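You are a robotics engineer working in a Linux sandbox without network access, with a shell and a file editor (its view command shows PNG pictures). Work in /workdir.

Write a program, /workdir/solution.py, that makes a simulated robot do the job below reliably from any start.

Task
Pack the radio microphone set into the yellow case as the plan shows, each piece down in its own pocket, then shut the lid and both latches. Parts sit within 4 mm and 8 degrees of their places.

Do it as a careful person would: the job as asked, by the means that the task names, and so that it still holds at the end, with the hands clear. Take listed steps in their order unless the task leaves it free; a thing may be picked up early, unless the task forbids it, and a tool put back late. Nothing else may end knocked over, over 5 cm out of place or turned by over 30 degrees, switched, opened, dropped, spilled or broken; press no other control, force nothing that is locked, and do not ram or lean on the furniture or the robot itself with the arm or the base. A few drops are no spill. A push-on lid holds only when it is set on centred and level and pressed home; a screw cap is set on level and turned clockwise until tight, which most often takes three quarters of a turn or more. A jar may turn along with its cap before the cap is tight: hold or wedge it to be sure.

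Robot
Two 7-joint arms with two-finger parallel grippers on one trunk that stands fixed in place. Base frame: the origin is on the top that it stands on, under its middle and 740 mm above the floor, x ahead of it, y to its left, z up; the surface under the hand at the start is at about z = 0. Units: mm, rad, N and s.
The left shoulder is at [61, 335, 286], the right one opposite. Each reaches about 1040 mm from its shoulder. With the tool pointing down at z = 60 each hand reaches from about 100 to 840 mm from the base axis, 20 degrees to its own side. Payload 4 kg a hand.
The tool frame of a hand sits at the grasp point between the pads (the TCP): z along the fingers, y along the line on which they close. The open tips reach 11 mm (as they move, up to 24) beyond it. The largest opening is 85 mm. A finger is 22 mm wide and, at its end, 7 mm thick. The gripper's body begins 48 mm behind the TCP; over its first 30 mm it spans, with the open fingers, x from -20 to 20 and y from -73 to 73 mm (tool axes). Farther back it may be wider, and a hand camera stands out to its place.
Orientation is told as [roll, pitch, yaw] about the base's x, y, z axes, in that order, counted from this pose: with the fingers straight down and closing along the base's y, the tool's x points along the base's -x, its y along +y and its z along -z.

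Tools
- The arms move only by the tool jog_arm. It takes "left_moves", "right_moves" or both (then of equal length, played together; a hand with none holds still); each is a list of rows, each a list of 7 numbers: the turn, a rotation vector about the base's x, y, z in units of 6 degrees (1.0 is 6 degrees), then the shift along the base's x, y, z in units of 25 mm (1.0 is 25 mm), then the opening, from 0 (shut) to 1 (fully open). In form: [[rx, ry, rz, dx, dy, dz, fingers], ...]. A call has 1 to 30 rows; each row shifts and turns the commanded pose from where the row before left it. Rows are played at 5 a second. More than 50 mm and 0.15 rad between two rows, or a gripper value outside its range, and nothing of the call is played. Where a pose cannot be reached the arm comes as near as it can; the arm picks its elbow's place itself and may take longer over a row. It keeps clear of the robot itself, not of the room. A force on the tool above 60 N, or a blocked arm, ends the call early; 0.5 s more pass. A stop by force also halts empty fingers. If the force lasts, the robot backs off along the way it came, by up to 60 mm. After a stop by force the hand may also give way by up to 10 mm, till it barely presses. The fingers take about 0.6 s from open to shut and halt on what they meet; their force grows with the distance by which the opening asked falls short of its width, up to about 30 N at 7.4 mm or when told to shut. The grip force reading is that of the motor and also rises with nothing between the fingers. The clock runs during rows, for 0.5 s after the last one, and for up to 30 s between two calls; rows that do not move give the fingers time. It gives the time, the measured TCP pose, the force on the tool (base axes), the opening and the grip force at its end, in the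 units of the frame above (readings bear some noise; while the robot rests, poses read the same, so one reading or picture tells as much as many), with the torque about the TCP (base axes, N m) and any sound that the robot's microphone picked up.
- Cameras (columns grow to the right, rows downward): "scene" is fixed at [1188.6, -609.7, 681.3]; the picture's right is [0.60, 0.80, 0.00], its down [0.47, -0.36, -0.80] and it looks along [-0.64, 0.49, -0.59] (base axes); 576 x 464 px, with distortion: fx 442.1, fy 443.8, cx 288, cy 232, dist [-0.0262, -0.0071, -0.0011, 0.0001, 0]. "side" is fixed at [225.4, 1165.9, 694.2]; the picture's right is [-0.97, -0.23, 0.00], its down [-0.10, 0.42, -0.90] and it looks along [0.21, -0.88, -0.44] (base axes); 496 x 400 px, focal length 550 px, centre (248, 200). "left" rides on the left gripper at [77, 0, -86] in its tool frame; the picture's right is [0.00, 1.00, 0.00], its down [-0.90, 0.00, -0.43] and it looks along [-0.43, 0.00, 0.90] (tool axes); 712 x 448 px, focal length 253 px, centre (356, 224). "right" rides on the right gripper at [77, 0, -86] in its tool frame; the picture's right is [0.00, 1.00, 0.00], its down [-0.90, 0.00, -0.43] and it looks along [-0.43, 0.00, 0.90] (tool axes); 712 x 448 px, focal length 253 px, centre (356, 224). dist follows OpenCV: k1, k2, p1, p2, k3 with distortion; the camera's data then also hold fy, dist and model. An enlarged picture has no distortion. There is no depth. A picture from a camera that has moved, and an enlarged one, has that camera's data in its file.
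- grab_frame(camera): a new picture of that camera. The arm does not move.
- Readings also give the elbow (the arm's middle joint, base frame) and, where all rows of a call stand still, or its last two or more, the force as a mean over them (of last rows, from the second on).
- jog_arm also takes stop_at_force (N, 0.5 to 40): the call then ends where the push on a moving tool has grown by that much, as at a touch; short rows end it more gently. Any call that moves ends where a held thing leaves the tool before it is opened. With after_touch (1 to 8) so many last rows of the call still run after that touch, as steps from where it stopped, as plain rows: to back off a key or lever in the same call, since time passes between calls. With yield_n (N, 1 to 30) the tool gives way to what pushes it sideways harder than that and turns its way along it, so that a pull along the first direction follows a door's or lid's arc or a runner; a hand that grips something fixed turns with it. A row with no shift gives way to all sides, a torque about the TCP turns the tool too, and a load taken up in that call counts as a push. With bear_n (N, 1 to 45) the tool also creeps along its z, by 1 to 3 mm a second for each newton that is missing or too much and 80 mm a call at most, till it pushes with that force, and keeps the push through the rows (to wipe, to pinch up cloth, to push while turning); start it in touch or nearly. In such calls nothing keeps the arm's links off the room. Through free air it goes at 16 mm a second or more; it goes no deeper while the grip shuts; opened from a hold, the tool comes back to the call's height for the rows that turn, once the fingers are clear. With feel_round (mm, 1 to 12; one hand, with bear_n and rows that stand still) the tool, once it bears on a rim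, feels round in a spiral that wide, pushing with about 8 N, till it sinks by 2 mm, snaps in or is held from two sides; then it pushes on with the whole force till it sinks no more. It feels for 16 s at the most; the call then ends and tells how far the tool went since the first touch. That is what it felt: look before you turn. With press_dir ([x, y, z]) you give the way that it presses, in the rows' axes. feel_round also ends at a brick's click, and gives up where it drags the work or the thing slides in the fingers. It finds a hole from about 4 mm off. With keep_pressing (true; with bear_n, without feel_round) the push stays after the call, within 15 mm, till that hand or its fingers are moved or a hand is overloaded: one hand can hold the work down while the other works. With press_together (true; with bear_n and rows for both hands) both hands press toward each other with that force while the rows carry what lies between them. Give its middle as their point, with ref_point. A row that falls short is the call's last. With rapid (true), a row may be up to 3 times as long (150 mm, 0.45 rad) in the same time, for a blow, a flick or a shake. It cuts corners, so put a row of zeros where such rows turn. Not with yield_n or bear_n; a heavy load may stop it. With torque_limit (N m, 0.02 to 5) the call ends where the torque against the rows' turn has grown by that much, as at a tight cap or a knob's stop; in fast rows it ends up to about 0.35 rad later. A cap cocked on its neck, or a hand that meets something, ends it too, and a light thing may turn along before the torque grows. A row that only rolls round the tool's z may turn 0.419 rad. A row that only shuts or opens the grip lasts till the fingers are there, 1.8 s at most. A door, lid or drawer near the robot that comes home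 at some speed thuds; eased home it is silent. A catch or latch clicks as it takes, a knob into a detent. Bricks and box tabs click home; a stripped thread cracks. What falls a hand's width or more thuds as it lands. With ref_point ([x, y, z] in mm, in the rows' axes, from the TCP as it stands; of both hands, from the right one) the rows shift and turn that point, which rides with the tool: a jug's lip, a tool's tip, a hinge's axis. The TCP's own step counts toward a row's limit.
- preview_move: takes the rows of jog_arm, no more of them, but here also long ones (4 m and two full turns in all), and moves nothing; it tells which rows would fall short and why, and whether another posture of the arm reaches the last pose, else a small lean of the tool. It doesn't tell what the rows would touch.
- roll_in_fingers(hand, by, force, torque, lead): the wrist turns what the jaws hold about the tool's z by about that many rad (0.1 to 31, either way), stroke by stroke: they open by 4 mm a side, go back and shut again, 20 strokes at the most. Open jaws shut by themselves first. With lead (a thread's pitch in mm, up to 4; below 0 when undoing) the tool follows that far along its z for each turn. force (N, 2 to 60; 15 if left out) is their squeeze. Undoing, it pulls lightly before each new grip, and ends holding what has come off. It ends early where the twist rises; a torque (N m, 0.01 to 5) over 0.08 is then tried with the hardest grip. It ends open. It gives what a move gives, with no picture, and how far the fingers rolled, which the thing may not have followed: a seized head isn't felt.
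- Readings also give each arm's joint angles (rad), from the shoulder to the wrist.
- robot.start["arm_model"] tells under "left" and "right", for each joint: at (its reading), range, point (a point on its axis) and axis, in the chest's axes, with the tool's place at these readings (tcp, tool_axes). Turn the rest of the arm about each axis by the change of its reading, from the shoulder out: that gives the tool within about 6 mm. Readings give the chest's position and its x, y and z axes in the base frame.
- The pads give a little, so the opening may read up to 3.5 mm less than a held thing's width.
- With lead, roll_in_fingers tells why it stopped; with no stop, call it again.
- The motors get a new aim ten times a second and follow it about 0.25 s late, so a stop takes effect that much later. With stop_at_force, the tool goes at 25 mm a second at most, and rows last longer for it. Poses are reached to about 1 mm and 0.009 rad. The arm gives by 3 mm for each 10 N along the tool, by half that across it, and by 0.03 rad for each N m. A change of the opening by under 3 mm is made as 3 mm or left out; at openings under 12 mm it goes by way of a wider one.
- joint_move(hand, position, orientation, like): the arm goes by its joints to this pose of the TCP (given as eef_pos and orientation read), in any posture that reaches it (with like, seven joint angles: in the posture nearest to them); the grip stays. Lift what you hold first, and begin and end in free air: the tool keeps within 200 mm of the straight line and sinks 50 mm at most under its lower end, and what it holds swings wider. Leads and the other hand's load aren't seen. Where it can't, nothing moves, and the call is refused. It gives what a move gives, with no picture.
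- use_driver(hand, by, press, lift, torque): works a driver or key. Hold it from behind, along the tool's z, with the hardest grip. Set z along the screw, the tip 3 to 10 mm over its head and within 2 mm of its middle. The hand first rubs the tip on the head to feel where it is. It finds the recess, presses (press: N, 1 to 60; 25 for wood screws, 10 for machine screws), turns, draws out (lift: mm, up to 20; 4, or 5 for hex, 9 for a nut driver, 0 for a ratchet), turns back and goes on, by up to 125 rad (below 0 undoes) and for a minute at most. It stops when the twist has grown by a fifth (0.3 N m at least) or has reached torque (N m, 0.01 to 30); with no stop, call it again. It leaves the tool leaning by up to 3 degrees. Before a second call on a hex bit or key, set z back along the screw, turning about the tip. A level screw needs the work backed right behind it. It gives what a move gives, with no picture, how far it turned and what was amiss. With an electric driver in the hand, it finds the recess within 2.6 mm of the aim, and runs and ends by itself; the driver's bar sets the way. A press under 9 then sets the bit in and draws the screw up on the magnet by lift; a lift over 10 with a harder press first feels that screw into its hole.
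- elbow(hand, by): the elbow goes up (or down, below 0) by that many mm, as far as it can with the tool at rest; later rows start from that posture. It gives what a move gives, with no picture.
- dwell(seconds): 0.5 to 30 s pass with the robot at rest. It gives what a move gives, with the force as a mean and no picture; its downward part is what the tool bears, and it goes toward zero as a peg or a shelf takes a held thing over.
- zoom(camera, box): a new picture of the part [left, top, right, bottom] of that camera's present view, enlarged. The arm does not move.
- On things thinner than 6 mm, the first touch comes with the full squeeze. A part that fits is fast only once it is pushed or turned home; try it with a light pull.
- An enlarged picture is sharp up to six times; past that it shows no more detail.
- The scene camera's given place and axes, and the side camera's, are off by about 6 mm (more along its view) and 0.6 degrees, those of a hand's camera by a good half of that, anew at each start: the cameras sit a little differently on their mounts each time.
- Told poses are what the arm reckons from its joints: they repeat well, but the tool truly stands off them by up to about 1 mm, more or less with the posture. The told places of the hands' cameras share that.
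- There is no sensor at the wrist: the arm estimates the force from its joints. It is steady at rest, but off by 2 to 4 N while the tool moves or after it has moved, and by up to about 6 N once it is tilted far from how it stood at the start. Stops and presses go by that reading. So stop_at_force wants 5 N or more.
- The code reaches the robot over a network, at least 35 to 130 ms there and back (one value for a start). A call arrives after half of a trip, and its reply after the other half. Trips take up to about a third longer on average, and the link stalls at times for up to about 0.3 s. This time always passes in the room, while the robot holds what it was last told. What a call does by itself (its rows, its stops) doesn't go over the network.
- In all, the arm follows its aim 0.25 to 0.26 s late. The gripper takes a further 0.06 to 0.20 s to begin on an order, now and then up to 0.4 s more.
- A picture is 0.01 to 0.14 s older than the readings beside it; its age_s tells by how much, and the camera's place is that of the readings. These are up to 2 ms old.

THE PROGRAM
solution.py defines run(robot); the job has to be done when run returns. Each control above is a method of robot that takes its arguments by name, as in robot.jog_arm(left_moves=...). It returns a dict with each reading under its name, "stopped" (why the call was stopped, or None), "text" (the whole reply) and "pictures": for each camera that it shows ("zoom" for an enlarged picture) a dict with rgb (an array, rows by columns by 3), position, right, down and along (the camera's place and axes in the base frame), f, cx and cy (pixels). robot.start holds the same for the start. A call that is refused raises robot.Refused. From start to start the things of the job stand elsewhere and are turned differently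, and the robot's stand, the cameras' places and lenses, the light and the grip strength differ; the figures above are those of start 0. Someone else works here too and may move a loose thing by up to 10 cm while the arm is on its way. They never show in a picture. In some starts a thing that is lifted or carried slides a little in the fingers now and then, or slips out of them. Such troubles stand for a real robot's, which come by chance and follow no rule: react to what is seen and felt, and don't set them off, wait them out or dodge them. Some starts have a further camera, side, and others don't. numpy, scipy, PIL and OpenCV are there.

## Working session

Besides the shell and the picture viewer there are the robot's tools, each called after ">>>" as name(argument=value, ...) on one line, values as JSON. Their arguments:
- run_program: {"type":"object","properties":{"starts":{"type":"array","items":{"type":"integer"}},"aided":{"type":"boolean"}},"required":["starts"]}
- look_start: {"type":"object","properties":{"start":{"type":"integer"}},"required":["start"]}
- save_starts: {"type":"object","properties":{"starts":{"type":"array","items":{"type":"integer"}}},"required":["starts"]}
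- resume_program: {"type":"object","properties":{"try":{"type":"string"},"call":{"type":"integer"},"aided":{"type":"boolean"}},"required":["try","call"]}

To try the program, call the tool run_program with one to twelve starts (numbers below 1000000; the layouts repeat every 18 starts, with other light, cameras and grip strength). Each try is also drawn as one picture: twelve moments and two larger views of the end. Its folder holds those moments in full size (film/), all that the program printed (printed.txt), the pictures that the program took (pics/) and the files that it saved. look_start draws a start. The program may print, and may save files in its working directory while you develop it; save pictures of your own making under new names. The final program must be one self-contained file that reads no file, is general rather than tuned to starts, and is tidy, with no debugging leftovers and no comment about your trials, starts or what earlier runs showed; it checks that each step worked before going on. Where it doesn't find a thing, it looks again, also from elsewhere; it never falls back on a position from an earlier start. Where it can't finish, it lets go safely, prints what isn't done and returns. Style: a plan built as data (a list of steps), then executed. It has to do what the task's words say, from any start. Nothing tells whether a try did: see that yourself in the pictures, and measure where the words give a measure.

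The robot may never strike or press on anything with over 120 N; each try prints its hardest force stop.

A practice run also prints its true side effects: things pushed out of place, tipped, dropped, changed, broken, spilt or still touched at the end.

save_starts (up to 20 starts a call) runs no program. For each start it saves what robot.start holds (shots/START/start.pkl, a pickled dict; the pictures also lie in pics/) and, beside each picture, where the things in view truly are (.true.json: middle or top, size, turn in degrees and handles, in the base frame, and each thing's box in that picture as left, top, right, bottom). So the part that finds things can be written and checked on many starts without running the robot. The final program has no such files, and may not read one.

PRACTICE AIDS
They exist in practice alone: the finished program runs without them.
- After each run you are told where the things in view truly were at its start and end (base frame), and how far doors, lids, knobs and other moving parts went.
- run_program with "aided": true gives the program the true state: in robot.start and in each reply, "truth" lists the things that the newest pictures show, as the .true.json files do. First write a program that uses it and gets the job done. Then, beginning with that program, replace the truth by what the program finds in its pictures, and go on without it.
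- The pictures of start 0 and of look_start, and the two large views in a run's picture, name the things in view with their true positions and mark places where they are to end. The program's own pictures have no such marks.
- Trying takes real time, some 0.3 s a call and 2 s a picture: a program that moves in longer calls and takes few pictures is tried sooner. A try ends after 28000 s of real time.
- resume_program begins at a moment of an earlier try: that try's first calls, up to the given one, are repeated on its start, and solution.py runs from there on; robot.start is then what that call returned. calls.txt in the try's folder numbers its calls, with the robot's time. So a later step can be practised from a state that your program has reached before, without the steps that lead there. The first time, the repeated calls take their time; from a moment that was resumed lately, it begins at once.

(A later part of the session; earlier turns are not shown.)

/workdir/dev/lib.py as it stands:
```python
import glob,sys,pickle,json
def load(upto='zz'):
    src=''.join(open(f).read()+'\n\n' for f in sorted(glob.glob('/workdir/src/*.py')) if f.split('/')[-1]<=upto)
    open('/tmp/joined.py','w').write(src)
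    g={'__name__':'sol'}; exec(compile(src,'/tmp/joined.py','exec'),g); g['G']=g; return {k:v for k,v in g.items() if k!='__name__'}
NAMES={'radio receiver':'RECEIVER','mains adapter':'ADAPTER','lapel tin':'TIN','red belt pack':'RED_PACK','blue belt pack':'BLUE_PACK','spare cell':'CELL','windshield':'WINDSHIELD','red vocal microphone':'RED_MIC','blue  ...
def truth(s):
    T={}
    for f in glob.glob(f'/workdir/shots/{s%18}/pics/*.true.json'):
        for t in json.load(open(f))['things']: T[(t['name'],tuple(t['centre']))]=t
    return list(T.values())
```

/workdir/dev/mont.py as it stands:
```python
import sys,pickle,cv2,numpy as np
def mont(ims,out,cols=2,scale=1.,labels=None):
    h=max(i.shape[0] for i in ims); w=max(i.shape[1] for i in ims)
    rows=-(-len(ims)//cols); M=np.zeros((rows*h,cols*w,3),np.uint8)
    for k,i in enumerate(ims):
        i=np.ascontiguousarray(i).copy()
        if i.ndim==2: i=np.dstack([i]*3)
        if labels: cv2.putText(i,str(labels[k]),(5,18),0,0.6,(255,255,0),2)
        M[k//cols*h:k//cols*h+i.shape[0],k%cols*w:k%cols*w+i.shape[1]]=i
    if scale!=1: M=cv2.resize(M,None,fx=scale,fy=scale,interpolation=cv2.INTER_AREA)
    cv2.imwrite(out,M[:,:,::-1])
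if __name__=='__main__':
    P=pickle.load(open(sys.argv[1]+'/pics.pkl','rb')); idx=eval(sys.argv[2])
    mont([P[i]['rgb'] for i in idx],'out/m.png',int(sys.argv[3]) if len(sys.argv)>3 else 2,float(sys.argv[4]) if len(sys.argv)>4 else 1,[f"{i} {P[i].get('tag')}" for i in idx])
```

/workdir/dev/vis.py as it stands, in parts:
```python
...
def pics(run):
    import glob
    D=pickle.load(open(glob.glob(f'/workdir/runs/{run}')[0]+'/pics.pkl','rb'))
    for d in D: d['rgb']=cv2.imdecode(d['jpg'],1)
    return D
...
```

View /workdir/runs/021_start51/film.png

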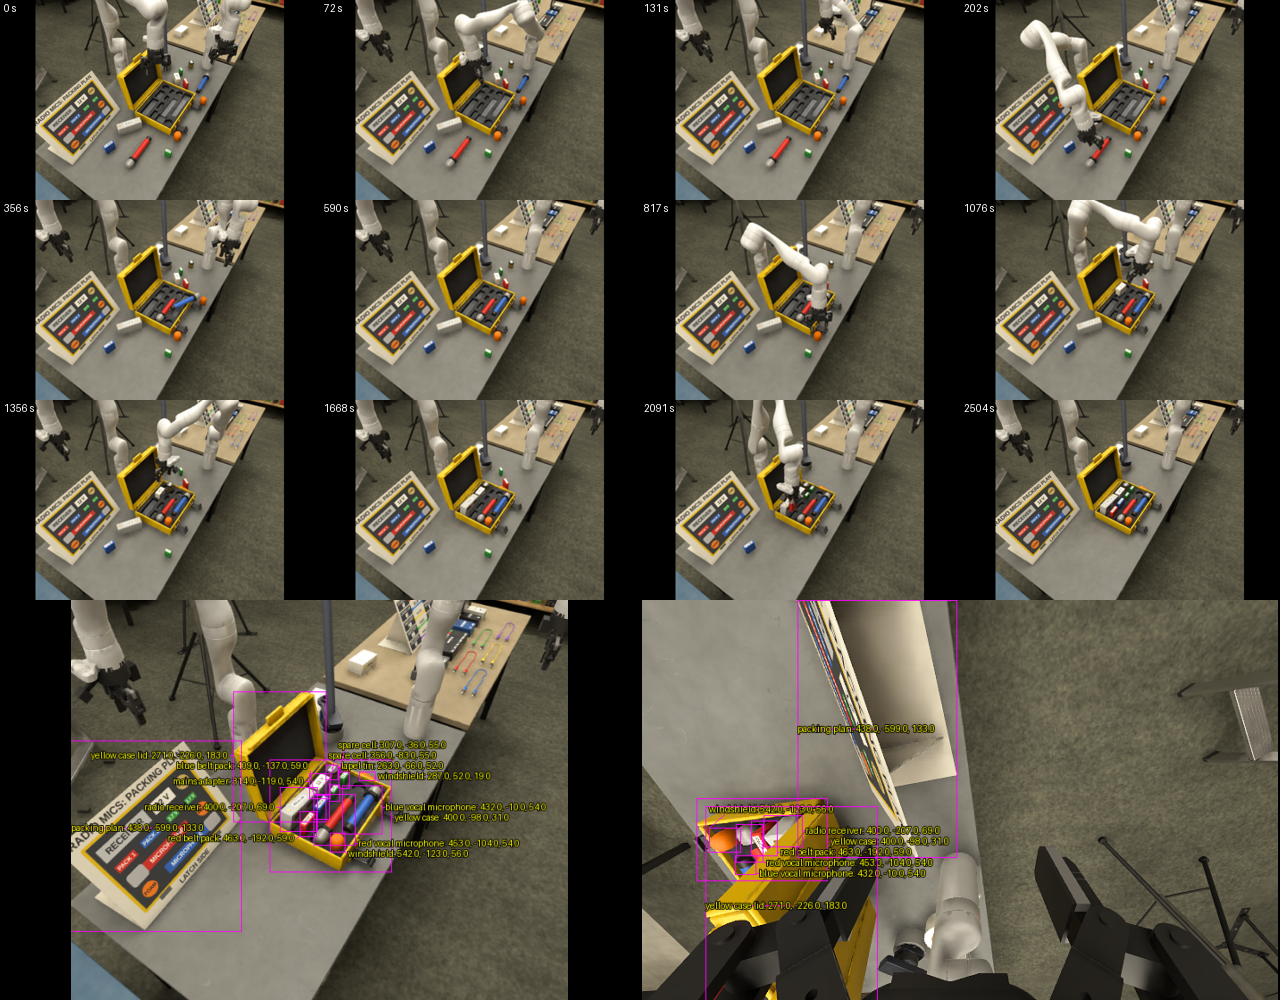

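```bash
cd /workdir && awk -F'[[ ]' '$2>=824 && $2<=880' runs/021_start51/log.txt | cut -c1-220; echo; awk -F'[[ ]' '$2>=386 && $2<=406' runs/021_start51/log.txt | cut -c1-220; echo;  awk -F'[[ ]' '$2>=345 && $2<=362' runs/021_start51/log.txt | cut -c1-220
```

```text
[824 1612s] set_down stage at [ 669. -321.   32.] up [0. 0. 1.] 
[824 1612s] restage stage True receiver cpu 5.1
[827 1615s] visit right [ 635. -322.  243.] [  7. 142.] share 0.65 
[829 1615s] match   #120 receiver 0.74 [ 668. -321.   32.] err [ 1.4 -0.3 -0. ] -0.5 tilt 0 
[829 1615s] read_label   [0.91 0.12] 
[830 1615s] choose receiver right [ 670. -323.  137.] [ -0.  12. 315.] w42 twist 0.0 tcost 0 legs 1 
[834 1626s] track   #121 receiver 0.6 0.73 shown 1.00 err [ 0.9 -0.  -0. ] -0.5 tilt 0 
[838 1631s] feel   short 0.3 [ 0.2 -0.3 -0.1] F [-0.1 -0.5 -0.5] 
[840 1634s] fingers   0 -> 42.1 35.8 
[846 1641s] see_held   #122 receiver 0.56 shown 0.78 moved [0.1 0.3 4.8] [-0.   0.2  0. ] err [ 0.6 -0.3 -5.9] -0.5 tilt 0 sq 35.5 
[846 1641s] see_case   #122 True 0.61/126 case [401.3 -99. ] 134.91 err [ 1.3 -1. ] -0.1 
[852 1646s] see_held   #123 receiver 0.61 shown 0.78 moved [-0.1  0.1  4.9] [0.  0.  0.1] err [ 0.6 -0.1 -5.7] -0.1 tilt 0 sq 35.3 
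[852 1646s] see_case   #123 True 0.63/132 case [402.2 -98.3] 134.52 err [ 2.2 -0.3] -0.5 
[855 1650s] feel   short 5.7 [-0.2  0.   5.7] F [-0.3 -0.4 -1.7] 
[860 1655s] see_case   #124 True 0.64/214 case [401.5 -98.7] 134.55 err [ 1.5 -0.7] -0.4 
[860 1655s] sits   #124 True receiver 0.61 shown 1.00 [ 1.1 -0.9  2.8] seat-err [ -0.9   0.4 -11. ] -0.4 tilt 9 
[865 1669s] choose spare cell left [113.  90. 132.] [  -0.   12. -353.] w20 twist 0.0 tcost 0 legs 4 cpu 1.7
[869 1683s] track   #125 spare cell 1.8 0.87 shown 1.00 err [-0.3 -1.  -0. ] -0.7 tilt 0 
[873 1689s] feel   short 0.7 [ 0.  -0.7 -0.4] F [ 2.2 -1.1  1.4] 
[875 1691s] fingers   0 -> 19.9 35.9 

[386 748s] match_fallen   FALLEN #[65, 66, 67] windshield near [289.  55.  30.] 0.75 shown 0.71 [288.  52.  18.] up [ 1.    0.03 -0.04] err [ 0.5 -1.2 -0.6] 117.8 tilt 93 cpu 7.5
[386 748s] inspect   FALLEN -> windshield turns 1 pocket None lean 92 err [ 0.5 -1.2 -0.6] 117.8 tilt 93 cpu 7.9
[386 748s] choose NONE 
[386 748s] restage stage False windshield 
[390 768s] choose blue microphone right [421.   1. 146.] [  0.  -0. 315.] w29.0 twist 0.0 tcost -3 legs 4 cpu 4.0
[394 779s] track   #68 blue microphone 0.6 0.77 shown 0.99 err [ 1.   0.6 -0.5] -0.6 tilt 15 
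[397 784s] feel   short 7.0 [-0.3  0.9  7. ] F [-0.7  0.4 -0.3] 
[399 787s] take SETBACK the fingers touched something at the blue microphone
[406 802s] recover  
[406 802s] choose NONE 
[406 802s] restage stage False windshield 
[406 802s] make_room  

[345 676s] match_fallen   FALLEN #[58, 59, 60] windshield near [339.  10.  75.] 0.77 shown 0.85 [342.  11.  61.] up [ 0.07 -0.76  0.65] err [ 0.3  0.4 -0.4] -157.8 tilt 51 cpu 9.7
[345 676s] inspect   FALLEN -> windshield turns 3 pocket None lean 50 err [ 0.3  0.4 -0.4] -157.8 tilt 51 cpu 10.1
[346 676s] choose windshield left [345.  14. 152.] [  -0.  -12. -135.] w42.0 twist 0.0 tcost -3 legs 1 cpu 4.2
[349 696s] track   #61 windshield 0.7 0.87 shown 0.86 err [ 0.5 -0.3 -0.4] -158.4 tilt 51 
[353 702s] feel   short 1.1 [ 0.6 -0.8  0.4] F [ 1.8 -0.4  1.7] 
[355 705s] fingers   36 -> 36.3 1.6 
[356 705s]   STOP jog_arm stopped in row 1 (left hand): the held thing left the tool; the commanded pose is now the measured one
[356 705s] take SETBACK the left hand was stopped (stopped in row 1 (left hand): the held thing left the tool; the commanded pose is now the measured one)
[357 705s] see_held   #62 windshield 0.75 shown 0.60 moved [0.6 0.7 1.8] [-0.  0.  0.] err [ 0.8  0.1 -1.1] -157.7 tilt 51 sq 2.0 
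[362 710s] see_held   #63 windshield 0.00 shown 0.62 moved [0. 0. 0.] [0. 0. 0.] err [-36.  161.7 115.5] 45.8 tilt 93 sq 0.0 
[362 710s] watch_load SETBACK the windshield has slipped out of the fingers
```

```bash
cd /workdir && awk -F'[[ ]' '$2>=777 && $2<=903' runs/021_start46/log.txt | cut -c1-200; grep -E "^(81[0-9]|820|86[5-9]|87[0-7]) " runs/021_start46/moves.txt | cut -c1-190
```

```text
[777 1494s] track   #128 lapel tin GONE 0.10 shown 0.70 err [-2.5 64.3 -0. ] -1.4 tilt 0 
[777 1494s] review SETBACK not where it was: lapel tin
[786 1518s] recover  
[790 1531s] visit right [  20. -171.  226.] [ 13. 330.] share 0.48 
[792 1531s] match   #130 lapel tin 0.69 [  84. -135.   26.] err [-0.3  0.5  0. ] 0.9 tilt 0 
[792 1531s] read_label   [ 0.95 -0.23] 
[792 1531s] choose NONE 
[793 1531s] choose receiver right [ 511. -390.  135.] [  0.   0. 132.] w42 twist 0.0 tcost 0 legs 3 
[797 1547s] track   #131 receiver 0.9 0.78 shown 1.00 err [-0.4  1.5 -0. ] 0.3 tilt 0 
[801 1553s] feel   short 0.4 [ 0.3 -0.1  0.3] F [-1.1  1.   1.4] 
[803 1556s] fingers   0 -> 42.0 26.4 
[810 1570s] see_held   #132 receiver 0.74 shown 0.82 moved [0.  0.5 1.9] [ 0.  0. -0.] err [ 0.5 -0.1 -1.7] -0.1 tilt 0 sq 26.7 
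[810 1570s] see_case   #132 True 0.65/165 case [396.6 -99. ] 134.98 err [ 0.6 -0. ] -0.0 
[815 1574s] insert SETBACK the right hand fell short
[816 1574s] see_held   #133 receiver 0.52 shown 0.81 moved [ 5.6  1.  -2.2] [ 0.  14.   0.2] err [-1.4  3.2 -5.1] -0.8 tilt 19 sq 26.5 
[820 1582s] set_down SETBACK the right hand fell short
[821 1582s] see_held   #134 receiver 0.45 shown 0.81 moved [ 4.6  0.3 -1.8] [ 0.  13.7  0. ] err [-0.8 -0.1 -5.4] -0.2 tilt 6 sq 27.2 
[827 1598s] see_held   #135 receiver 0.33 shown 0.82 moved [ 3.9 -0.8  1.7] [0.1 9.9 0.3] err [-0.1  1.6 -9. ] -0.3 tilt 5 sq 26.4 
[831 1604s] feel   short 2.1 [ 0.2 -0.   2.1] F [-1.7 -0.9 -0.6] 
[835 1610s] set_down stage at [292. 217.  32.] up [0. 0. 1.] 
[842 1623s] recover  cpu 2.9
[846 1636s] visit left [317. 182. 231.] [   9. -351.] share 0.67 
[848 1636s] match   #137 receiver 0.78 [291. 217.  32.] err [-0.9 -0.8 -0. ] 179.9 tilt 0 
[848 1636s] read_label   [0.13 0.92] 
[849 1636s] choose receiver left [293. 216. 137.] [  -0.  -12. -225.] w42 twist 0.0 tcost 0 legs 1 
[852 1645s] track   #138 receiver 1.2 0.81 shown 1.00 err [ 0.1 -0.2 -0. ] -0.1 tilt 0 
[856 1651s] feel   short 0.2 [ 0.  -0.1  0.2] F [0.7 0.1 1.8] 
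[858 1654s] fingers   0 -> 42.0 26.8 
[865 1667s] see_held   #139 receiver 0.72 shown 0.82 moved [-1.4  0.1  2.1] [-0.  -0.2  0. ] err [ 0.5 -0.5 -1.6] 0.1 tilt 0 sq 26.6 
[865 1667s] see_case   #139 True 0.84/138 case [396.8 -99.9] 134.94 err [ 0.8 -0.9] -0.1 
[870 1672s] insert SETBACK the left hand fell short
[871 1672s] see_held   #140 receiver 0.53 shown 0.72 moved [12.2 -0.2 -7.3] [-0.1 23.7  0. ] err [-7.7  7.2  3.7] 0.0 tilt 24 sq 26.7 
[877 1691s] set_down SETBACK the left hand fell short
[878 1691s] see_held   #141 receiver 0.31 shown 0.81 moved [0.2 0.2 0.1] [-0.1 -0.1 -0.1] err [ 1.6  1.  11.8] 0.0 tilt 2 sq 27.1 
[883 1694s] see_held   #142 receiver 0.33 shown 0.81 moved [ 0.1  0.3 -0.1] [-0.1 -0.  -0.2] err [ 1.5  1.3 11. ] 0.3 tilt 2 sq 27.0 
[886 1699s] feel   short 13.9 [-0.1 -0.5 13.8] F [ 0.2  1.6 -1.4] 
[889 1702s] see_held   #143 receiver 0.31 shown 0.80 moved [-0.1  0.3 -0.2] [-0.1 -0.  -0.2] err [ 0.9  0.7 11.9] 0.2 tilt 0 sq 26.5 
[889 1702s] set_down SETBACK something is in the way of the receiver
[890 1702s] see_held   #144 receiver 0.31 shown 0.80 moved [-0.3  0.2 -0.1] [-0.1  0.  -0.2] err [ 0.7  0.6 11.9] 0.2 tilt 0 sq 26.5 
[896 1714s] see_held   #145 receiver 0.29 shown 0.80 moved [-0.8 -0.2 -0.8] [ 0.  -0.2  0. ] err [-0.6 -0.3 13. ] -0.1 tilt 0 sq 26.7 
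[899 1720s] feel   short 13.5 [ 0.1  0.7 13.4] F [ 1.7 -2.  -3.4] 
[902 1722s] see_held   #146 receiver 0.29 shown 0.81 moved [-1.   0.1 -1.1] [-0.   0.1 -0.1] err [-0.9 -0.1 13.2] 0.1 tilt 1 sq 26.8 
[902 1722s] set_down SETBACK something is in the way of the receiver
[902 1722s] recover SETBACK the receiver cannot be set down
[903 1722s] see_held   #147 receiver 0.28 shown 0.81 moved [-0.8 -0.  -1. ] [-0.  -0.1 -0. ] err [-0.9 -0.2 13. ] 0.0 tilt 1 sq 26.8 
[903 1722s] put_away SETBACK there is no place for the receiver
812 1570.9 jog_arm right 1 pos [ 396.2 -206.5  166.6] err [ 0.6 -1.   1. ] open 42.0 F [-1.9, -1.3, -4.2] {} None ['insert']
814 1573.4 jog_arm right 4 pos [ 397.4 -205.7  122.2] err [ 2.3 -0.5  8.7] open 42.0 F [1.6, -3.4, 15.7] {} None ['insert']
819 1581.4 jog_arm right 25 pos [191.6  37.8 154.4] err [-0.3 -0.6  0.3] open 42.0 F [-1.2, 0.0, -2.8] {} None ['set_down']
867 1668.2 jog_arm left 1 pos [ 393.8 -203.9  167.2] err [ 0.2  1.3 -0.3] open 42.0 F [0.6, 0.7, -2.6] {} None ['insert']
869 1670.8 jog_arm left 4 pos [ 395.3 -206.6  122.7] err [ 2.3 -1.3  6.9] open 42.0 F [3.9, -3.2, 7.4] {} None ['insert']
874 1679.7 jog_arm left 30 pos [315.2 159.1 180.8] err [-0.7  1.5 -0.5] open 42.0 F [-0.1, 0.5, -3.9] {} None ['set_down']
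875 1686.3 jog_arm left 30 pos [326.7 149.7 180.8] err [-0.3  1.1 -0.5] open 42.0 F [1.4, 2.6, -0.9] {} None ['set_down']
876 1689.7 jog_arm left 14 pos [289.1 220.  156.3] err [-0.8  1.7 -0.3] open 42.0 F [0.8, 3.3, -3.5] {} None ['set_down']
```

```bash
cd /workdir && cat dev/vis.py; cat > dev/show3.py <<'E'
# show3.py RUN:idx,idx RUN:idx ... ; full pictures
from vis import *
ims=[];names=[]
for a in sys.argv[1:]:
    r,ix=a.split(':'); D=pics(r)
    for i in eval('['+ix+']'): ims.append(D[i]['rgb']); names.append(f"{r[-2:]} #{i} {D[i]['tag']}")
mont(ims,'/workdir/out/m.png',2,1,names)
E
cd dev && python show3.py 021_start41:74,75 021_start51:123,124 021_start46:93,94; grep -h "windshield.*sq\|fingers   36" ../runs/021*/log.txt | sed 's/shown.*sq/sq/' | cut -c1-70 | awk '{printf "%s | ",$0} NR%3==0{print ""}' | head -30; awk -F'[[ ]' '$2>=267 && $2<=292' ../runs/021_start41/log.txt | cut -c1-200; grep -E "^39[1-9] " ../runs/021_start51/moves.txt | cut -c1-170
```

```text
import sys; sys.path.insert(0,'/workdir/dev')
from lib import *
import time
globals().update(load())
from mont import mont
def pic(p,mount=None):
    return Picture(p,mount,Frame(p['tcp'],p['R']) if 'tcp' in p else None,p.get('opening'))
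def overlay(P,edges,frame,blockers=None,im=None,reach=1.0):
    im=P.rgb.copy() if im is None else im; loc=P.camera.inverse()@frame
    for e,pts,px,n in traced(P,edges(loc.inverse().origin),loc,blockers):
        w=max(reach*P.focal[0]/np.median(loc(pts)[:,2]),2.5); o,c=edge_offsets(P,e,px,n,w)
        for u,oo,cc in zip(px,o,c): cv2.circle(im,tuple(np.round(u*16).astype(int)),20,(0,255,0) if cc>.2 and abs(oo)<max(.6*w,1.8) else (255,0,255),-1,cv2.LINE_AA,4)
    return im
def pics(run):
    import glob
    D=pickle.load(open(glob.glob(f'/workdir/runs/{run}')[0]+'/pics.pkl','rb'))
    for d in D: d['rgb']=cv2.imdecode(d['jpg'],1)
    return D
def mpic(d): return pic(d,Frame(*d['mount']))
[173 312s] fingers   36 -> 36.4 1.8  | [180 323s] see_held   #34 windshield 0.85 sq 1.6  | [186 328s] see_held   #35 windshield 0.85 sq 2.0  | 
[1441 2646s] fingers   36 -> 36.8 1.6  | [1454 2668s] fingers   36 -> 36.4 0.0  | [1455 2668s] see_held   #211 windshield 0.00 sq 0  | 
[1502 2750s] fingers   36 -> 36.4 2.0  | [1508 2760s] see_held   #220 windshield 0.85 sq 1.7  | [1543 2820s] fingers   36 -> 36.8 1.7  | 
[1549 2829s] see_held   #226 windshield 0.86 sq 0.7  | [1585 2894s] fingers   36 -> 36.8 1.8  | [1592 2910s] see_held   #232 windshield 0.83 sq 1.7  | 
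[1598 2914s] see_held   #233 windshield 0.83 sq 1.2  | [180 321s] fingers   36 -> 32.8 15.6  | [182 321s] see_held   #40 windshield 0.83 sq 2.2  | 
[188 332s] see_held   #41 windshield 0.83 sq 2.3  | [232 426s] fingers   36 -> 37.1 1.9  | [244 440s] fingers   36 -> 36.0 0.1  | 
[245 440s] see_held   #47 windshield 0.00 sq 0.1  | [280 519s] fingers   36 -> 36.8 1.5  | [286 526s] see_held   #53 windshield 0.75 sq 1.3  | 
[322 593s] fingers   36 -> 37.1 1.8  | [328 602s] see_held   #59 windshield 0.82 sq 1.6  | [334 606s] see_held   #60 windshield 0.82 sq 1.1  | 
[358 651s] fingers   36 -> 36.5 1.8  | [371 672s] fingers   36 -> 36.5 0.1  | [372 672s] see_held   #63 windshield 0.03 sq 0.1  | 
[410 755s] fingers   36 -> 37.1 1.8  | [417 766s] see_held   #69 windshield 0.86 sq 1.6  | [452 829s] fingers   36 -> 36.8 1.6  | 
[458 836s] see_held   #75 windshield 0.83 sq 1.5  | [464 841s] see_held   #76 windshield 0.11 sq 2.8  | [468 844s] see_held   #77 windshield 0.04 sq 3.1  | 
[475 866s] see_held   #78 windshield 0.01 sq 2.1  | [483 872s] see_held   #80 windshield 0.01 sq 1.9  | [489 877s] see_held   #81 windshield 0.00 sq 1.4  | 
[497 884s] see_held   #83 windshield 0.02 sq 1.5  | [502 887s] see_held   #85 windshield 0.00 sq 2.0  | [507 894s] see_held   #86 windshield 0.00 sq 1.8  | 
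[306 610s] fingers   36 -> 36.3 1.5  | [319 629s] fingers   36 -> 36.3 0.0  | [320 629s] see_held   #56 windshield 0.00 sq 0.0  | 
[355 705s] fingers   36 -> 36.3 1.6  | [357 705s] see_held   #62 windshield 0.75 sq 2.0  | [362 710s] see_held   #63 windshield 0.00 sq 0.0  | 
[417 826s] fingers   36 -> 35.9 2.0  | [423 837s] see_held   #70 windshield 0.80 sq 2.1  | [429 842s] see_held   #71 windshield 0.85 sq 1.8  | 
[448 886s] fingers   36 -> 36.7 3.0  | [454 896s] see_held   #74 windshield 0.83 sq 1.7  | [494 969s] fingers   36 -> 36.7 1.8  | 
[500 979s] see_held   #80 windshield 0.83 sq 1.2  | [506 983s] see_held   #81 windshield 0.85 sq 1.5  | [267 467s] set_down stage at [330. 212.  28.] up [0. 0. 1.] 
[267 467s] restage stage True mains adapter cpu 6.4
[270 472s] visit right [266. 217. 230.] [ 18. 145.] share 0.66 
[272 472s] match   #46 mains adapter 0.91 [331. 211.  28.] err [ 1.3 -0.5 -0. ] -0.3 tilt 0 
[272 472s] read_label   [ 0.86 -0.27] 
[277 487s] choose mains adapter left [331. 211. 128.] [  0.   0. -90.] w36 twist 0.0 tcost 0 legs 1 
[280 492s] track   #47 mains adapter 0.6 0.86 shown 1.00 err [ 0.7 -0.3 -0. ] -0.3 tilt 0 
[284 497s] feel   short 0.9 [ 0.8 -0.  -0.3] F [ 4.7  0.7 -2.9] 
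[286 500s] fingers   0 -> 0.0 30.4 
[290 505s] take SETBACK the fingers missed the mains adapter
391 774.6 jog_arm right 30 pos [412.5 -67.4 308.6] err [0.5 0.2 0.4] open 44.5 F [-0.7, -0.5, -0.3] {} None ['take']
392 778.4 jog_arm right 15 pos [421.2   0.5 146.2] err [ 0.4 -0.1  0.2] open 44.5 F [0.0, 0.7, -1.4] {} None ['take']
395 780.5 jog_arm right 1 pos [419.7   1.3 116.2] err [-0.7  0.1  0. ] open 44.5 F [-1.0, -0.5, -0.5] {} None ['take']
397 784.3 jog_arm right 10 pos [420.2   2.2  78.3] err [-0.5  0.9  7.7] open 44.5 F [-0.7, 0.4, -0.3] {'stop_at_force': 8.0} stopped in row 10 (right hand): the force on 
398 785.8 jog_arm right 5 pos [420.7   0.8 146.1] err [ 0.2 -0.5 -0.2] open 44.5 F [-0.4, 1.9, -1.6] {} None ['take']
```

View /workdir/out/m.png

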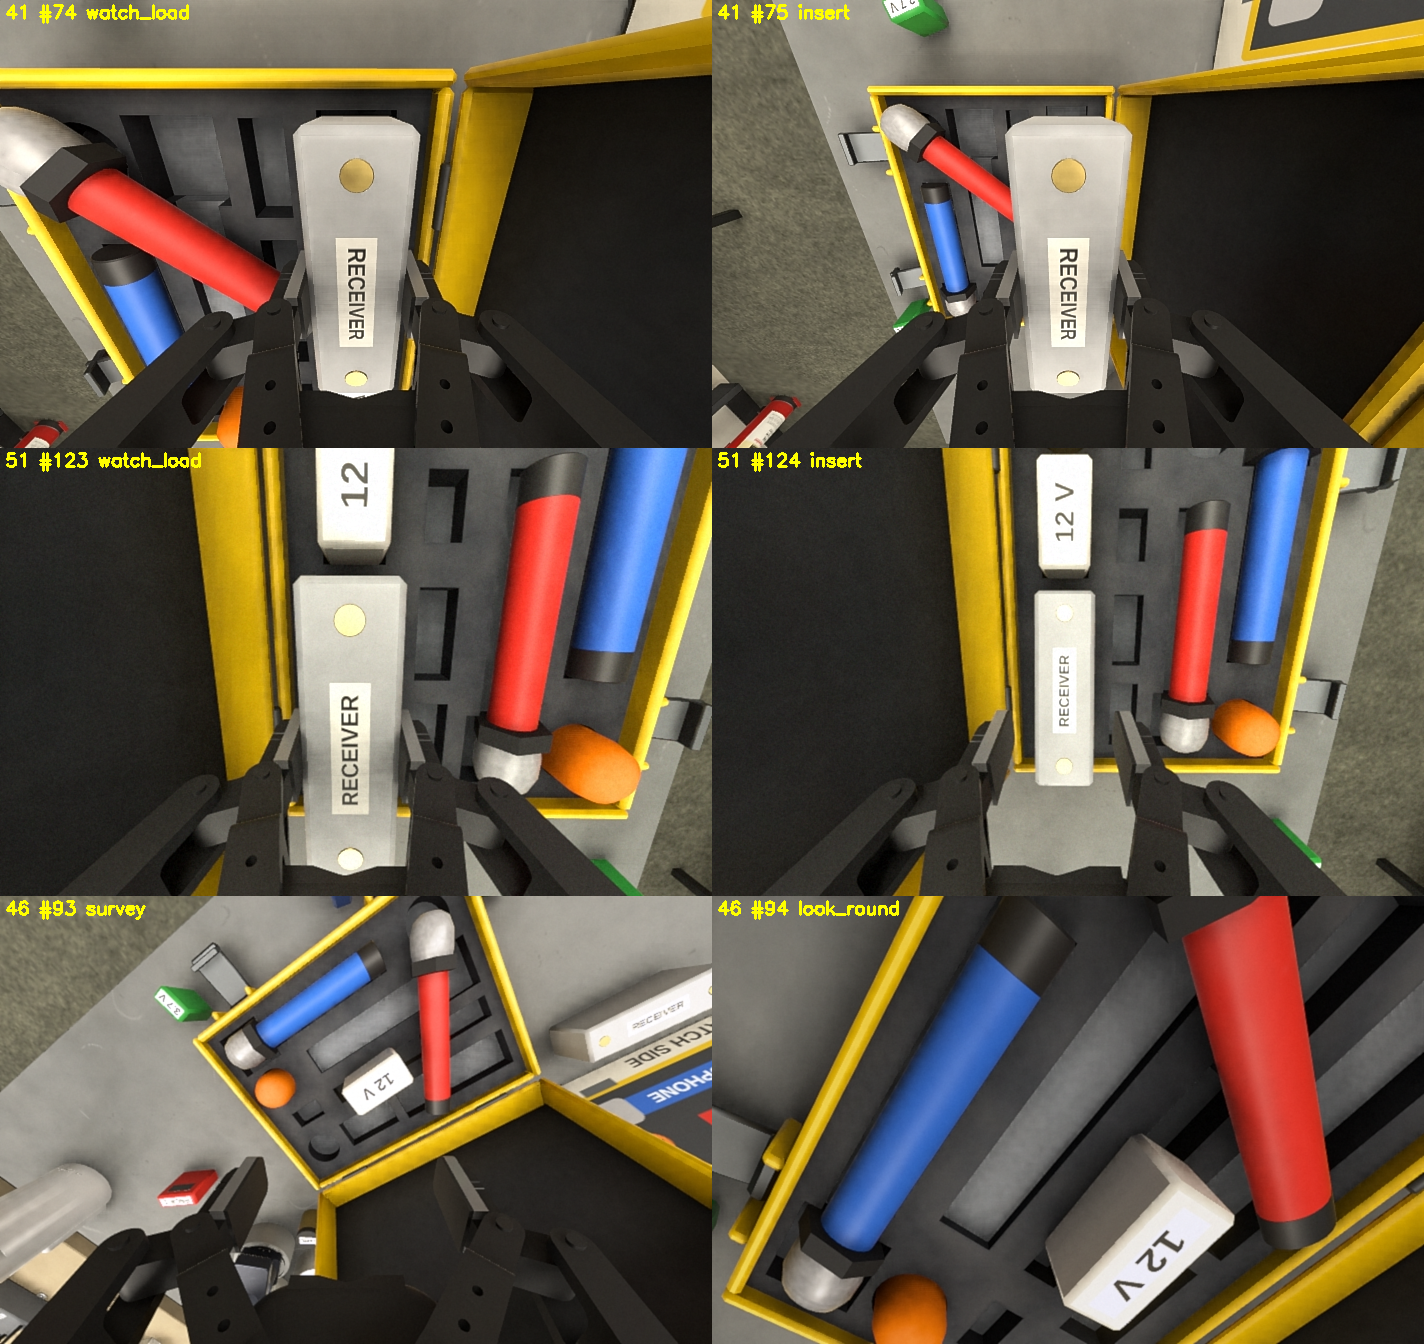

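```bash
cd /workdir && wc -l src/*.py && cat src/0_head.py src/a_geometry.py src/b_things.py
```

```text
     9 src/0_head.py
   183 src/a_geometry.py
   158 src/b_things.py
   206 src/c_arm.py
   181 src/d_grasps.py
   246 src/e_pictures.py
   166 src/f_outlines.py
   172 src/g_finding.py
   174 src/h_hand.py
   323 src/i_workplace.py
   190 src/j_packing.py
   145 src/k_closing.py
   107 src/l_job.py
    41 src/z_plan.py
  2301 total
"""Packs the radio microphone set into the yellow case, then shuts the lid and both latches."""

import itertools
from collections import Counter, namedtuple

import cv2
import numpy as np
from PIL import Image, ImageDraw, ImageFont
from scipy.spatial.transform import Rotation
# ---------------------------------------------------------------- geometry

DOWN = np.diag([-1.0, 1.0, -1.0])       # the tool's axes at orientation [0, 0, 0]
UP = np.array([0.0, 0.0, 1.0])
LENS = np.array([77.0, 0.0, -86.0])     # a hand camera's place in its tool frame
FULL_OPENING, WIDEST_GRIP = 85.0, 70.0


def turn(roll=0.0, pitch=0.0, yaw=0.0):
    return Rotation.from_euler("xyz", [roll, pitch, yaw]).as_matrix()


def spin(vector):
    return Rotation.from_rotvec(vector).as_matrix()


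def wrap(angle):
    return (angle + np.pi) % (2 * np.pi) - np.pi


def unit(vector):
    return vector / np.maximum(np.linalg.norm(vector, axis=-1, keepdims=True), 1e-9)


class Frame:
    """A rigid placement; calling it maps local points to the outer frame."""

    def __init__(self, origin=(0, 0, 0), axes=None):
        self.origin = np.array(origin, float)
        self.axes = np.eye(3) if axes is None else np.array(axes, float)

    @staticmethod
    def flat(x, y, yaw, z=0.0):
        return Frame((x, y, z), turn(yaw=yaw))

    @staticmethod
    def of_tool(pose):
        return Frame(pose[:3], turn(*pose[3:]) @ DOWN)

    def __call__(self, points):
        return np.asarray(points, float) @ self.axes.T + self.origin

    def __matmul__(self, inner):
        return Frame(self(inner.origin), self.axes @ inner.axes)

    def inverse(self):
        return Frame(-self.origin @ self.axes, self.axes.T)

    def local(self, points):
        return (np.asarray(points, float) - self.origin) @ self.axes

    def shifted(self, shift):
        return Frame(self.origin + shift, self.axes)

    @property
    def yaw(self):
        return np.arctan2(self.axes[1, 0], self.axes[0, 0])

    def tool_pose(self, near_yaw=0.0):
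        """[x, y, z, roll, pitch, yaw] of a tool in this frame."""
        roll, pitch, yaw = Rotation.from_matrix(self.axes @ DOWN).as_euler("xyz")
        return np.r_[self.origin, roll, pitch, near_yaw + wrap(yaw - near_yaw)]


def shifted(pose, shift):
    return np.r_[pose[:3] + shift, pose[3:]]


def tool_axes(poses):
    return Rotation.from_euler("xyz", poses[:, 3:]).as_matrix() @ DOWN


def between(poses, stride=20.0, swing=0.1):
    """Closely spaced poses along straight legs through the given ones."""
    out = [np.array(poses[:1], float)]
    for a, b in zip(poses, poses[1:]):
        count = max(np.linalg.norm(b[:3] - a[:3]) / stride, np.abs(b[3:] - a[3:]).sum() / swing, 1)
        out.append(np.linspace(a, b, int(np.ceil(count)) + 1)[1:])
    return np.concatenate(out)


def oblong(x, y, z, length, width):
    return np.array([(x + sx * length / 2, y + sy * width / 2, z) for sx, sy in ((-1, -1), (1, -1), (1, 1), (-1, 1))])


def circle(x, y, z, radius, count=40):
    angles = np.arange(count) * 2 * np.pi / count
    return np.c_[x + radius * np.cos(angles), y + radius * np.sin(angles), np.full(count, z)]


Solid = namedtuple("Solid", "name frame half round")


def block(name, frame, low, high, round=False):
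    """A box, or an upright cylinder, between two corners in a frame."""
    low, high = np.array(low, float), np.array(high, float)
    return Solid(name, frame @ Frame((low + high) / 2), (high - low) / 2, round)


def rod(name, a, b, radius):
    """A cylinder between two points."""
    a, b = np.array(a, float), np.array(b, float)
    along = unit(b - a)
    across = unit(np.cross(along, np.eye(3)[np.argmin(np.abs(along))]))
    frame = Frame((a + b) / 2, np.c_[across, np.cross(along, across), along])
    return Solid(name, frame, np.array([radius, radius, np.linalg.norm(b - a) / 2]), True)


class Solids:
    """A set of obstacles that answers distance and line-of-sight questions."""

    def __init__(self, solids):
        self.solids = list(solids)
        self.centre = np.array([s.frame.origin for s in self.solids], np.float32).reshape(-1, 3)
        self.axes = np.array([s.frame.axes for s in self.solids], np.float32).reshape(-1, 3, 3)
        self.half = np.array([s.half for s in self.solids], np.float32).reshape(-1, 3)
        self.extent = np.einsum("mij,mj->mi", np.abs(self.axes), self.half)

    def clearance(self, centres, radii, far=40.0):
        """The least gap to each set of spheres (sets, spheres, 3), up to `far`."""
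        points = centres.reshape(-1, 3).astype(np.float32)
        radii = np.broadcast_to(radii, centres.shape[:2]).ravel().astype(np.float32)
        x, y, z = np.ascontiguousarray(points.T)
        reach = radii + np.float32(far)
        gaps = np.full(len(points), far, np.float32)
        for solid, centre, axes, half, extent in zip(self.solids, self.centre, self.axes, self.half, self.extent):
            near = np.flatnonzero((np.abs(z - centre[2]) - extent[2] < reach) & (np.abs(x - centre[0]) - extent[0] < reach)
                                  & (np.abs(y - centre[1]) - extent[1] < reach))
            if len(near):
                local = np.abs((points[near] - centre) @ axes)
                if solid.round:
                    local[:, :2] = np.hypot(local[:, :1], local[:, 1:2]) * np.float32([1, 0])
                over = local - half
                gap = np.linalg.norm(np.maximum(over, 0), axis=1) + np.minimum(over.max(1), 0)
                gaps[near] = np.minimum(gaps[near], gap - radii[near])
        return gaps.reshape(centres.shape[:2]).min(1)

    def hide(self, eye, points, spare=1.5):
        """Which points are out of sight from the eye."""
        start = np.einsum("mi,mij->mj", eye - self.centre, self.axes)
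        way = np.einsum("ni,mij->nmj", points - eye, self.axes) + 1e-9
        one, two = (-self.half - start) / way, (self.half - start) / way
        enter, leave = np.minimum(one, two).max(2), np.maximum(one, two).min(2)
        limit = 1 - spare / np.linalg.norm(points - eye, axis=1)
        return ((enter < leave) & (leave > 0) & (enter < limit[:, None])).any(1)


def tip_reach(opening):
    """How far the finger tips reach beyond the TCP at an opening."""
    return np.sqrt(57.5 ** 2 - (opening / 2 - 5.7) ** 2) - 33.0


def chain(a, b, radius, count):
    return np.c_[np.linspace(a, b, count), np.full(count, radius)]


def hand_spheres(opening):
    """Spheres (x, y, z, radius) in the tool frame that fill the gripper, its camera and the wrist."""
    half, tip = opening / 2, tip_reach(opening)
    crank = np.radians(33.3) - np.arcsin((half - 5.7) / 57.5)
    knuckle = np.array([0, 30.6 + 31.7 * np.cos(crank), -83.5 + 31.7 * np.sin(crank)])
    heel = np.array([0, half + 25.5, tip - 51])
    quarter = np.concatenate([
        chain((7.7, half + 3.5, tip - 3.3), (7.7, half + 3.5, tip - 35), 3.7, 8),
        chain((4, half + 7, tip - 21), (5, half + 8, tip - 33), 5.5, 3),
        chain((11, half + 9, tip - 43), heel + (11, 0, 2), 7.5, 3),
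        chain(heel + (11, 3, -6), knuckle + (11, 0, 0), 8, 4),
        chain((13, half + 6, tip - 52), (13, 13, -77), 7, 4),
        chain((5, 45, -82), (5, 28, -84), 12, 2),
    ])
    fingers = np.concatenate([quarter * (sx, sy, 1, 1) for sx in (1, -1) for sy in (1, -1)])
    tips = np.array([(0, side * (half + 3.5), tip - 3.5, 3.7) for side in (1, -1)])
    body = np.concatenate([
        chain((0, -17, -82), (0, 17, -82), 22, 3),
        chain((0, 0, -110), (0, 0, -130), 40, 2),
        chain((0, 0, -160), (0, 0, -310), 43, 7),
        chain((-40, 0, -94), (-40, 0, -112), 17, 2),
        chain((82, 0, -97), (82, 0, -97), 20, 1),
        chain((62, 0, -110), (45, 0, -120), 11, 2),
        chain((66, -34, -150), (66, 34, -150), 17, 5),
        chain((42, -32, -150), (42, 32, -150), 17, 2),
    ])
    return np.concatenate([fingers, tips, body])
# ---------------------------------------------------------------- the set, the case, the plan and the stand
# Case frame: origin on the table under the case's middle, x along the hinge, -y toward the latches.
# Piece frame: origin in the piece's middle, z up and x along its print (a microphone's head at +x).

FOAM_TOP, POCKET_FLOOR, CHANNEL_FLOOR, RIM = 46.0, 26.0, 39.0, 62.0
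LID_OPEN, LATCH_OPEN = np.radians(100), np.radians(70)
LID_DEPTH = 48.0
SHEET_LEAN = np.radians(60.5)
MIC_RADIUS = 15.0
MIC_ROLLS = np.radians([15, -15])     # its twelve-sided body lies still in the channel only when rolled onto a flat

Kind = namedtuple("Kind", "name form size tint bevel label text")
RECEIVER = Kind("receiver", "box", (140, 42, 64), "pale", 3.0, None, "RECEIVER")
ADAPTER = Kind("mains adapter", "box", (70, 36, 56), "pale", 3.0, None, "12 V")
RED_PACK = Kind("red belt pack", "box", (58, 22, 66), "red", 2.6, (46.4, 13.6), "PACK 1")
BLUE_PACK = Kind("blue belt pack", "box", (58, 22, 66), "blue", 2.6, (46.4, 13.6), "PACK 2")
CELL = Kind("spare cell", "box", (36, 20, 58), "green", 2.4, (28.8, 12.4), "3.7 V")
TIN = Kind("lapel tin", "round", (42, 42, 52), "gold", 0.0, (28.5, 14), "LAPEL")
WINDSHIELD = Kind("windshield", "round", (42, 42, 60), "orange", 0.0, None, None)
RED_MIC = Kind("red microphone", "mic", (202, 48, 42), "red", 0.0, None, None)
BLUE_MIC = Kind("blue microphone", "mic", (202, 48, 42), "blue", 0.0, None, None)
THE_SET = [RED_MIC, BLUE_MIC, RED_PACK, BLUE_PACK, CELL, CELL, WINDSHIELD, WINDSHIELD, RECEIVER, ADAPTER, TIN]

Pocket = namedtuple("Pocket", "name kinds x y yaw")
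POCKETS = [
    Pocket("rear microphone pocket", (RED_MIC, BLUE_MIC), -41.1, -30.2, np.pi),
    Pocket("front microphone pocket", (BLUE_MIC, RED_MIC), 41.1, -84.2, 0.0),
    Pocket("right windshield pocket", (WINDSHIELD,), 118.2, -30.2, 0.0),
    Pocket("left windshield pocket", (WINDSHIELD,), -118.2, -84.2, 0.0),
    Pocket("adapter pocket", (ADAPTER,), 46.1, 76.0, 0.0),
    Pocket("tin pocket", (TIN,), 120.3, 76.0, 0.0),
    Pocket("receiver pocket", (RECEIVER,), -75.2, 76.0, 0.0),
    Pocket("outer cell pocket", (CELL,), 108.3, 22.0, 0.0),
    Pocket("inner cell pocket", (CELL,), 42.1, 22.0, 0.0),
    Pocket("outer belt pack pocket", (RED_PACK, BLUE_PACK), -112.2, 22.0, 0.0),
    Pocket("inner belt pack pocket", (BLUE_PACK, RED_PACK), -34.1, 22.0, 0.0),
]


def seat(pocket):
    """Where a piece sits in its pocket, in the case frame."""
    kind = pocket.kinds[0]
    height = CHANNEL_FLOOR + MIC_RADIUS - 0.5 if kind.form == "mic" else POCKET_FLOOR + kind.size[2] / 2
    return Frame.flat(pocket.x, pocket.y, pocket.yaw, height)


def rests(kind):
    """Each way in which a piece can rest on the table: its frame there, and the quarter turns that stand it up."""
    length, width, height = kind.size
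    if kind.form == "mic":
        return [(Frame((0, 0, 19), turn(pitch=-0.039)), 0)]
    ways = [(height, 0, 0, 0), (length, 0, 90, 1), (length, 0, -90, 1), (height, 180, 0, 2)]
    ways += [(width, roll, 0, 1 if length <= WIDEST_GRIP else 2) for roll in (90, -90) if kind.form == "box"]
    return [(Frame((0, 0, tall / 2), turn(*np.radians([roll, pitch]))), turns) for tall, roll, pitch, turns in ways]


class Piece:
    def __init__(self, kind, frame):
        self.kind, self.frame = kind, frame
        self.pocket = self.seat = None

    @property
    def turns(self):
        """The quarter turns that stand it up; 3 if it lies on other things."""
        lean, height = np.arccos(np.clip(self.frame.axes[2, 2], -1, 1)), self.frame.origin[2]
        return next((turns for frame, turns in rests(self.kind)
                     if abs(np.arccos(frame.axes[2, 2]) - lean) < 0.1 and abs(frame.origin[2] - height) < 4), 3)

    def solids(self):
        name, half = self.kind.name, np.array(self.kind.size) / 2
        if self.kind.form == "mic":
            return [rod(name, *self.frame([(x0, 0, 0), (x1, 0, 0)]), radius)
                    for x0, x1, radius in ((-101, 49, MIC_RADIUS), (49, 61, 24), (61, 101, 20))]
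        return [block(name, self.frame, -half, half, self.kind.form == "round")]

    def skin(self):
        """Small spheres spread over the piece, in its own frame."""
        spheres = []
        for solid in Piece(self.kind, Frame()).solids():
            grid = np.array(list(itertools.product(*(np.linspace(-1, 1, int(half // 12) + 2) for half in solid.half))))
            if solid.round:
                grid[:, :2] /= np.maximum(np.linalg.norm(grid[:, :2], axis=1, keepdims=True), 1)
            spheres.append(np.c_[solid.frame(grid * (solid.half - 3)), np.full(len(grid), 3.0)])
        return np.concatenate(spheres)


def lid_frame(angle):
    return Frame((0, 125, RIM), turn(roll=-angle))


def latch_frame(x, angle):
    return Frame((x, -131, 22), turn(roll=angle))


class Case:
    def __init__(self, frame):
        self.frame = frame
        self.lid = LID_OPEN
        self.latches = {100.0: LATCH_OPEN, -100.0: LATCH_OPEN}

    def holds(self, points):
        """Which points lie over the tray."""
        return (np.abs(self.frame.local(points)[..., :2]) < (165, 125)).all(-1)

    def solids(self):
        base, lid = self.frame, self.frame @ lid_frame(self.lid)
        out = [block("foam", base, (-165, -125, 0), (165, 125, FOAM_TOP - 2)),
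               block("lid", lid, (-168, -253, 33), (168, 0, LID_DEPTH + 4)),
               block("lid", lid, (-125, -257, 0), (125, -250, 16)),
               block("tab", lid, (-35, -278, 22), (35, -250, 30))]
        for x0, y0, x1, y1 in ((-165, -125, 165, -118), (-165, 118, 165, 125), (-165, -125, -158, 125), (158, -125, 165, 125)):
            out.append(block("wall", base, (x0, y0, 0), (x1, y1, RIM)))
            out.append(block("lid", lid, (x0, y0 - 125, 0), (x1, y1 - 125, LID_DEPTH)))
        for x, angle in self.latches.items():
            out.append(block("latch", base @ latch_frame(x, angle), (-18, -25, 0), (18, 3, 60)))
            out.append(block("ribs", base, (x - 28, -137, 0), (x + 28, -125, RIM)))
        return out


def sheet_frame(board):
    """The plan's sheet: origin in the middle of its lower edge, y up its face."""
    return board @ Frame((0, -96.5, 0), turn(roll=SHEET_LEAN))


def on_sheet(points):
    """Where the plan draws points of the case, in the board's frame."""
    return sheet_frame(Frame())(np.asarray(points, float) * (1.09, 0.92, 0) + (0, 150, 0))


def board_solids(board):
    return [block("plan", sheet_frame(board), (-213, 0, -12), (213, 303, 3)),
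            block("plan", board, (-213, -20, 0), (213, 100, 130)),
            block("plan", board, (-213, 30, 0), (213, 70, 240))]


TABLE = block("table", Frame(), (-2000, -2000, -100), (2000, 2000, 0))
MAST = [rod("mast", (-10, 0, 0), (-10, 0, 120), 50),
        block("mast", Frame(), (-112, -27, 98), (82, 27, 122)),
        rod("mast", (0, 0, 120), (-170, 0, 900), 24)]


class Scene:
    """What is known of the things on the table."""

    def __init__(self):
        self.case = self.board = None
        self.pieces = []

    def solids(self, without=None):
        out = [TABLE, *MAST]
        out += self.case.solids() if self.case else []
        out += board_solids(self.board) if self.board else []
        for piece in self.pieces:
            if piece.pocket:
                piece.frame = self.case.frame @ piece.seat
            if piece is not without:
                out += piece.solids()
        return out
```

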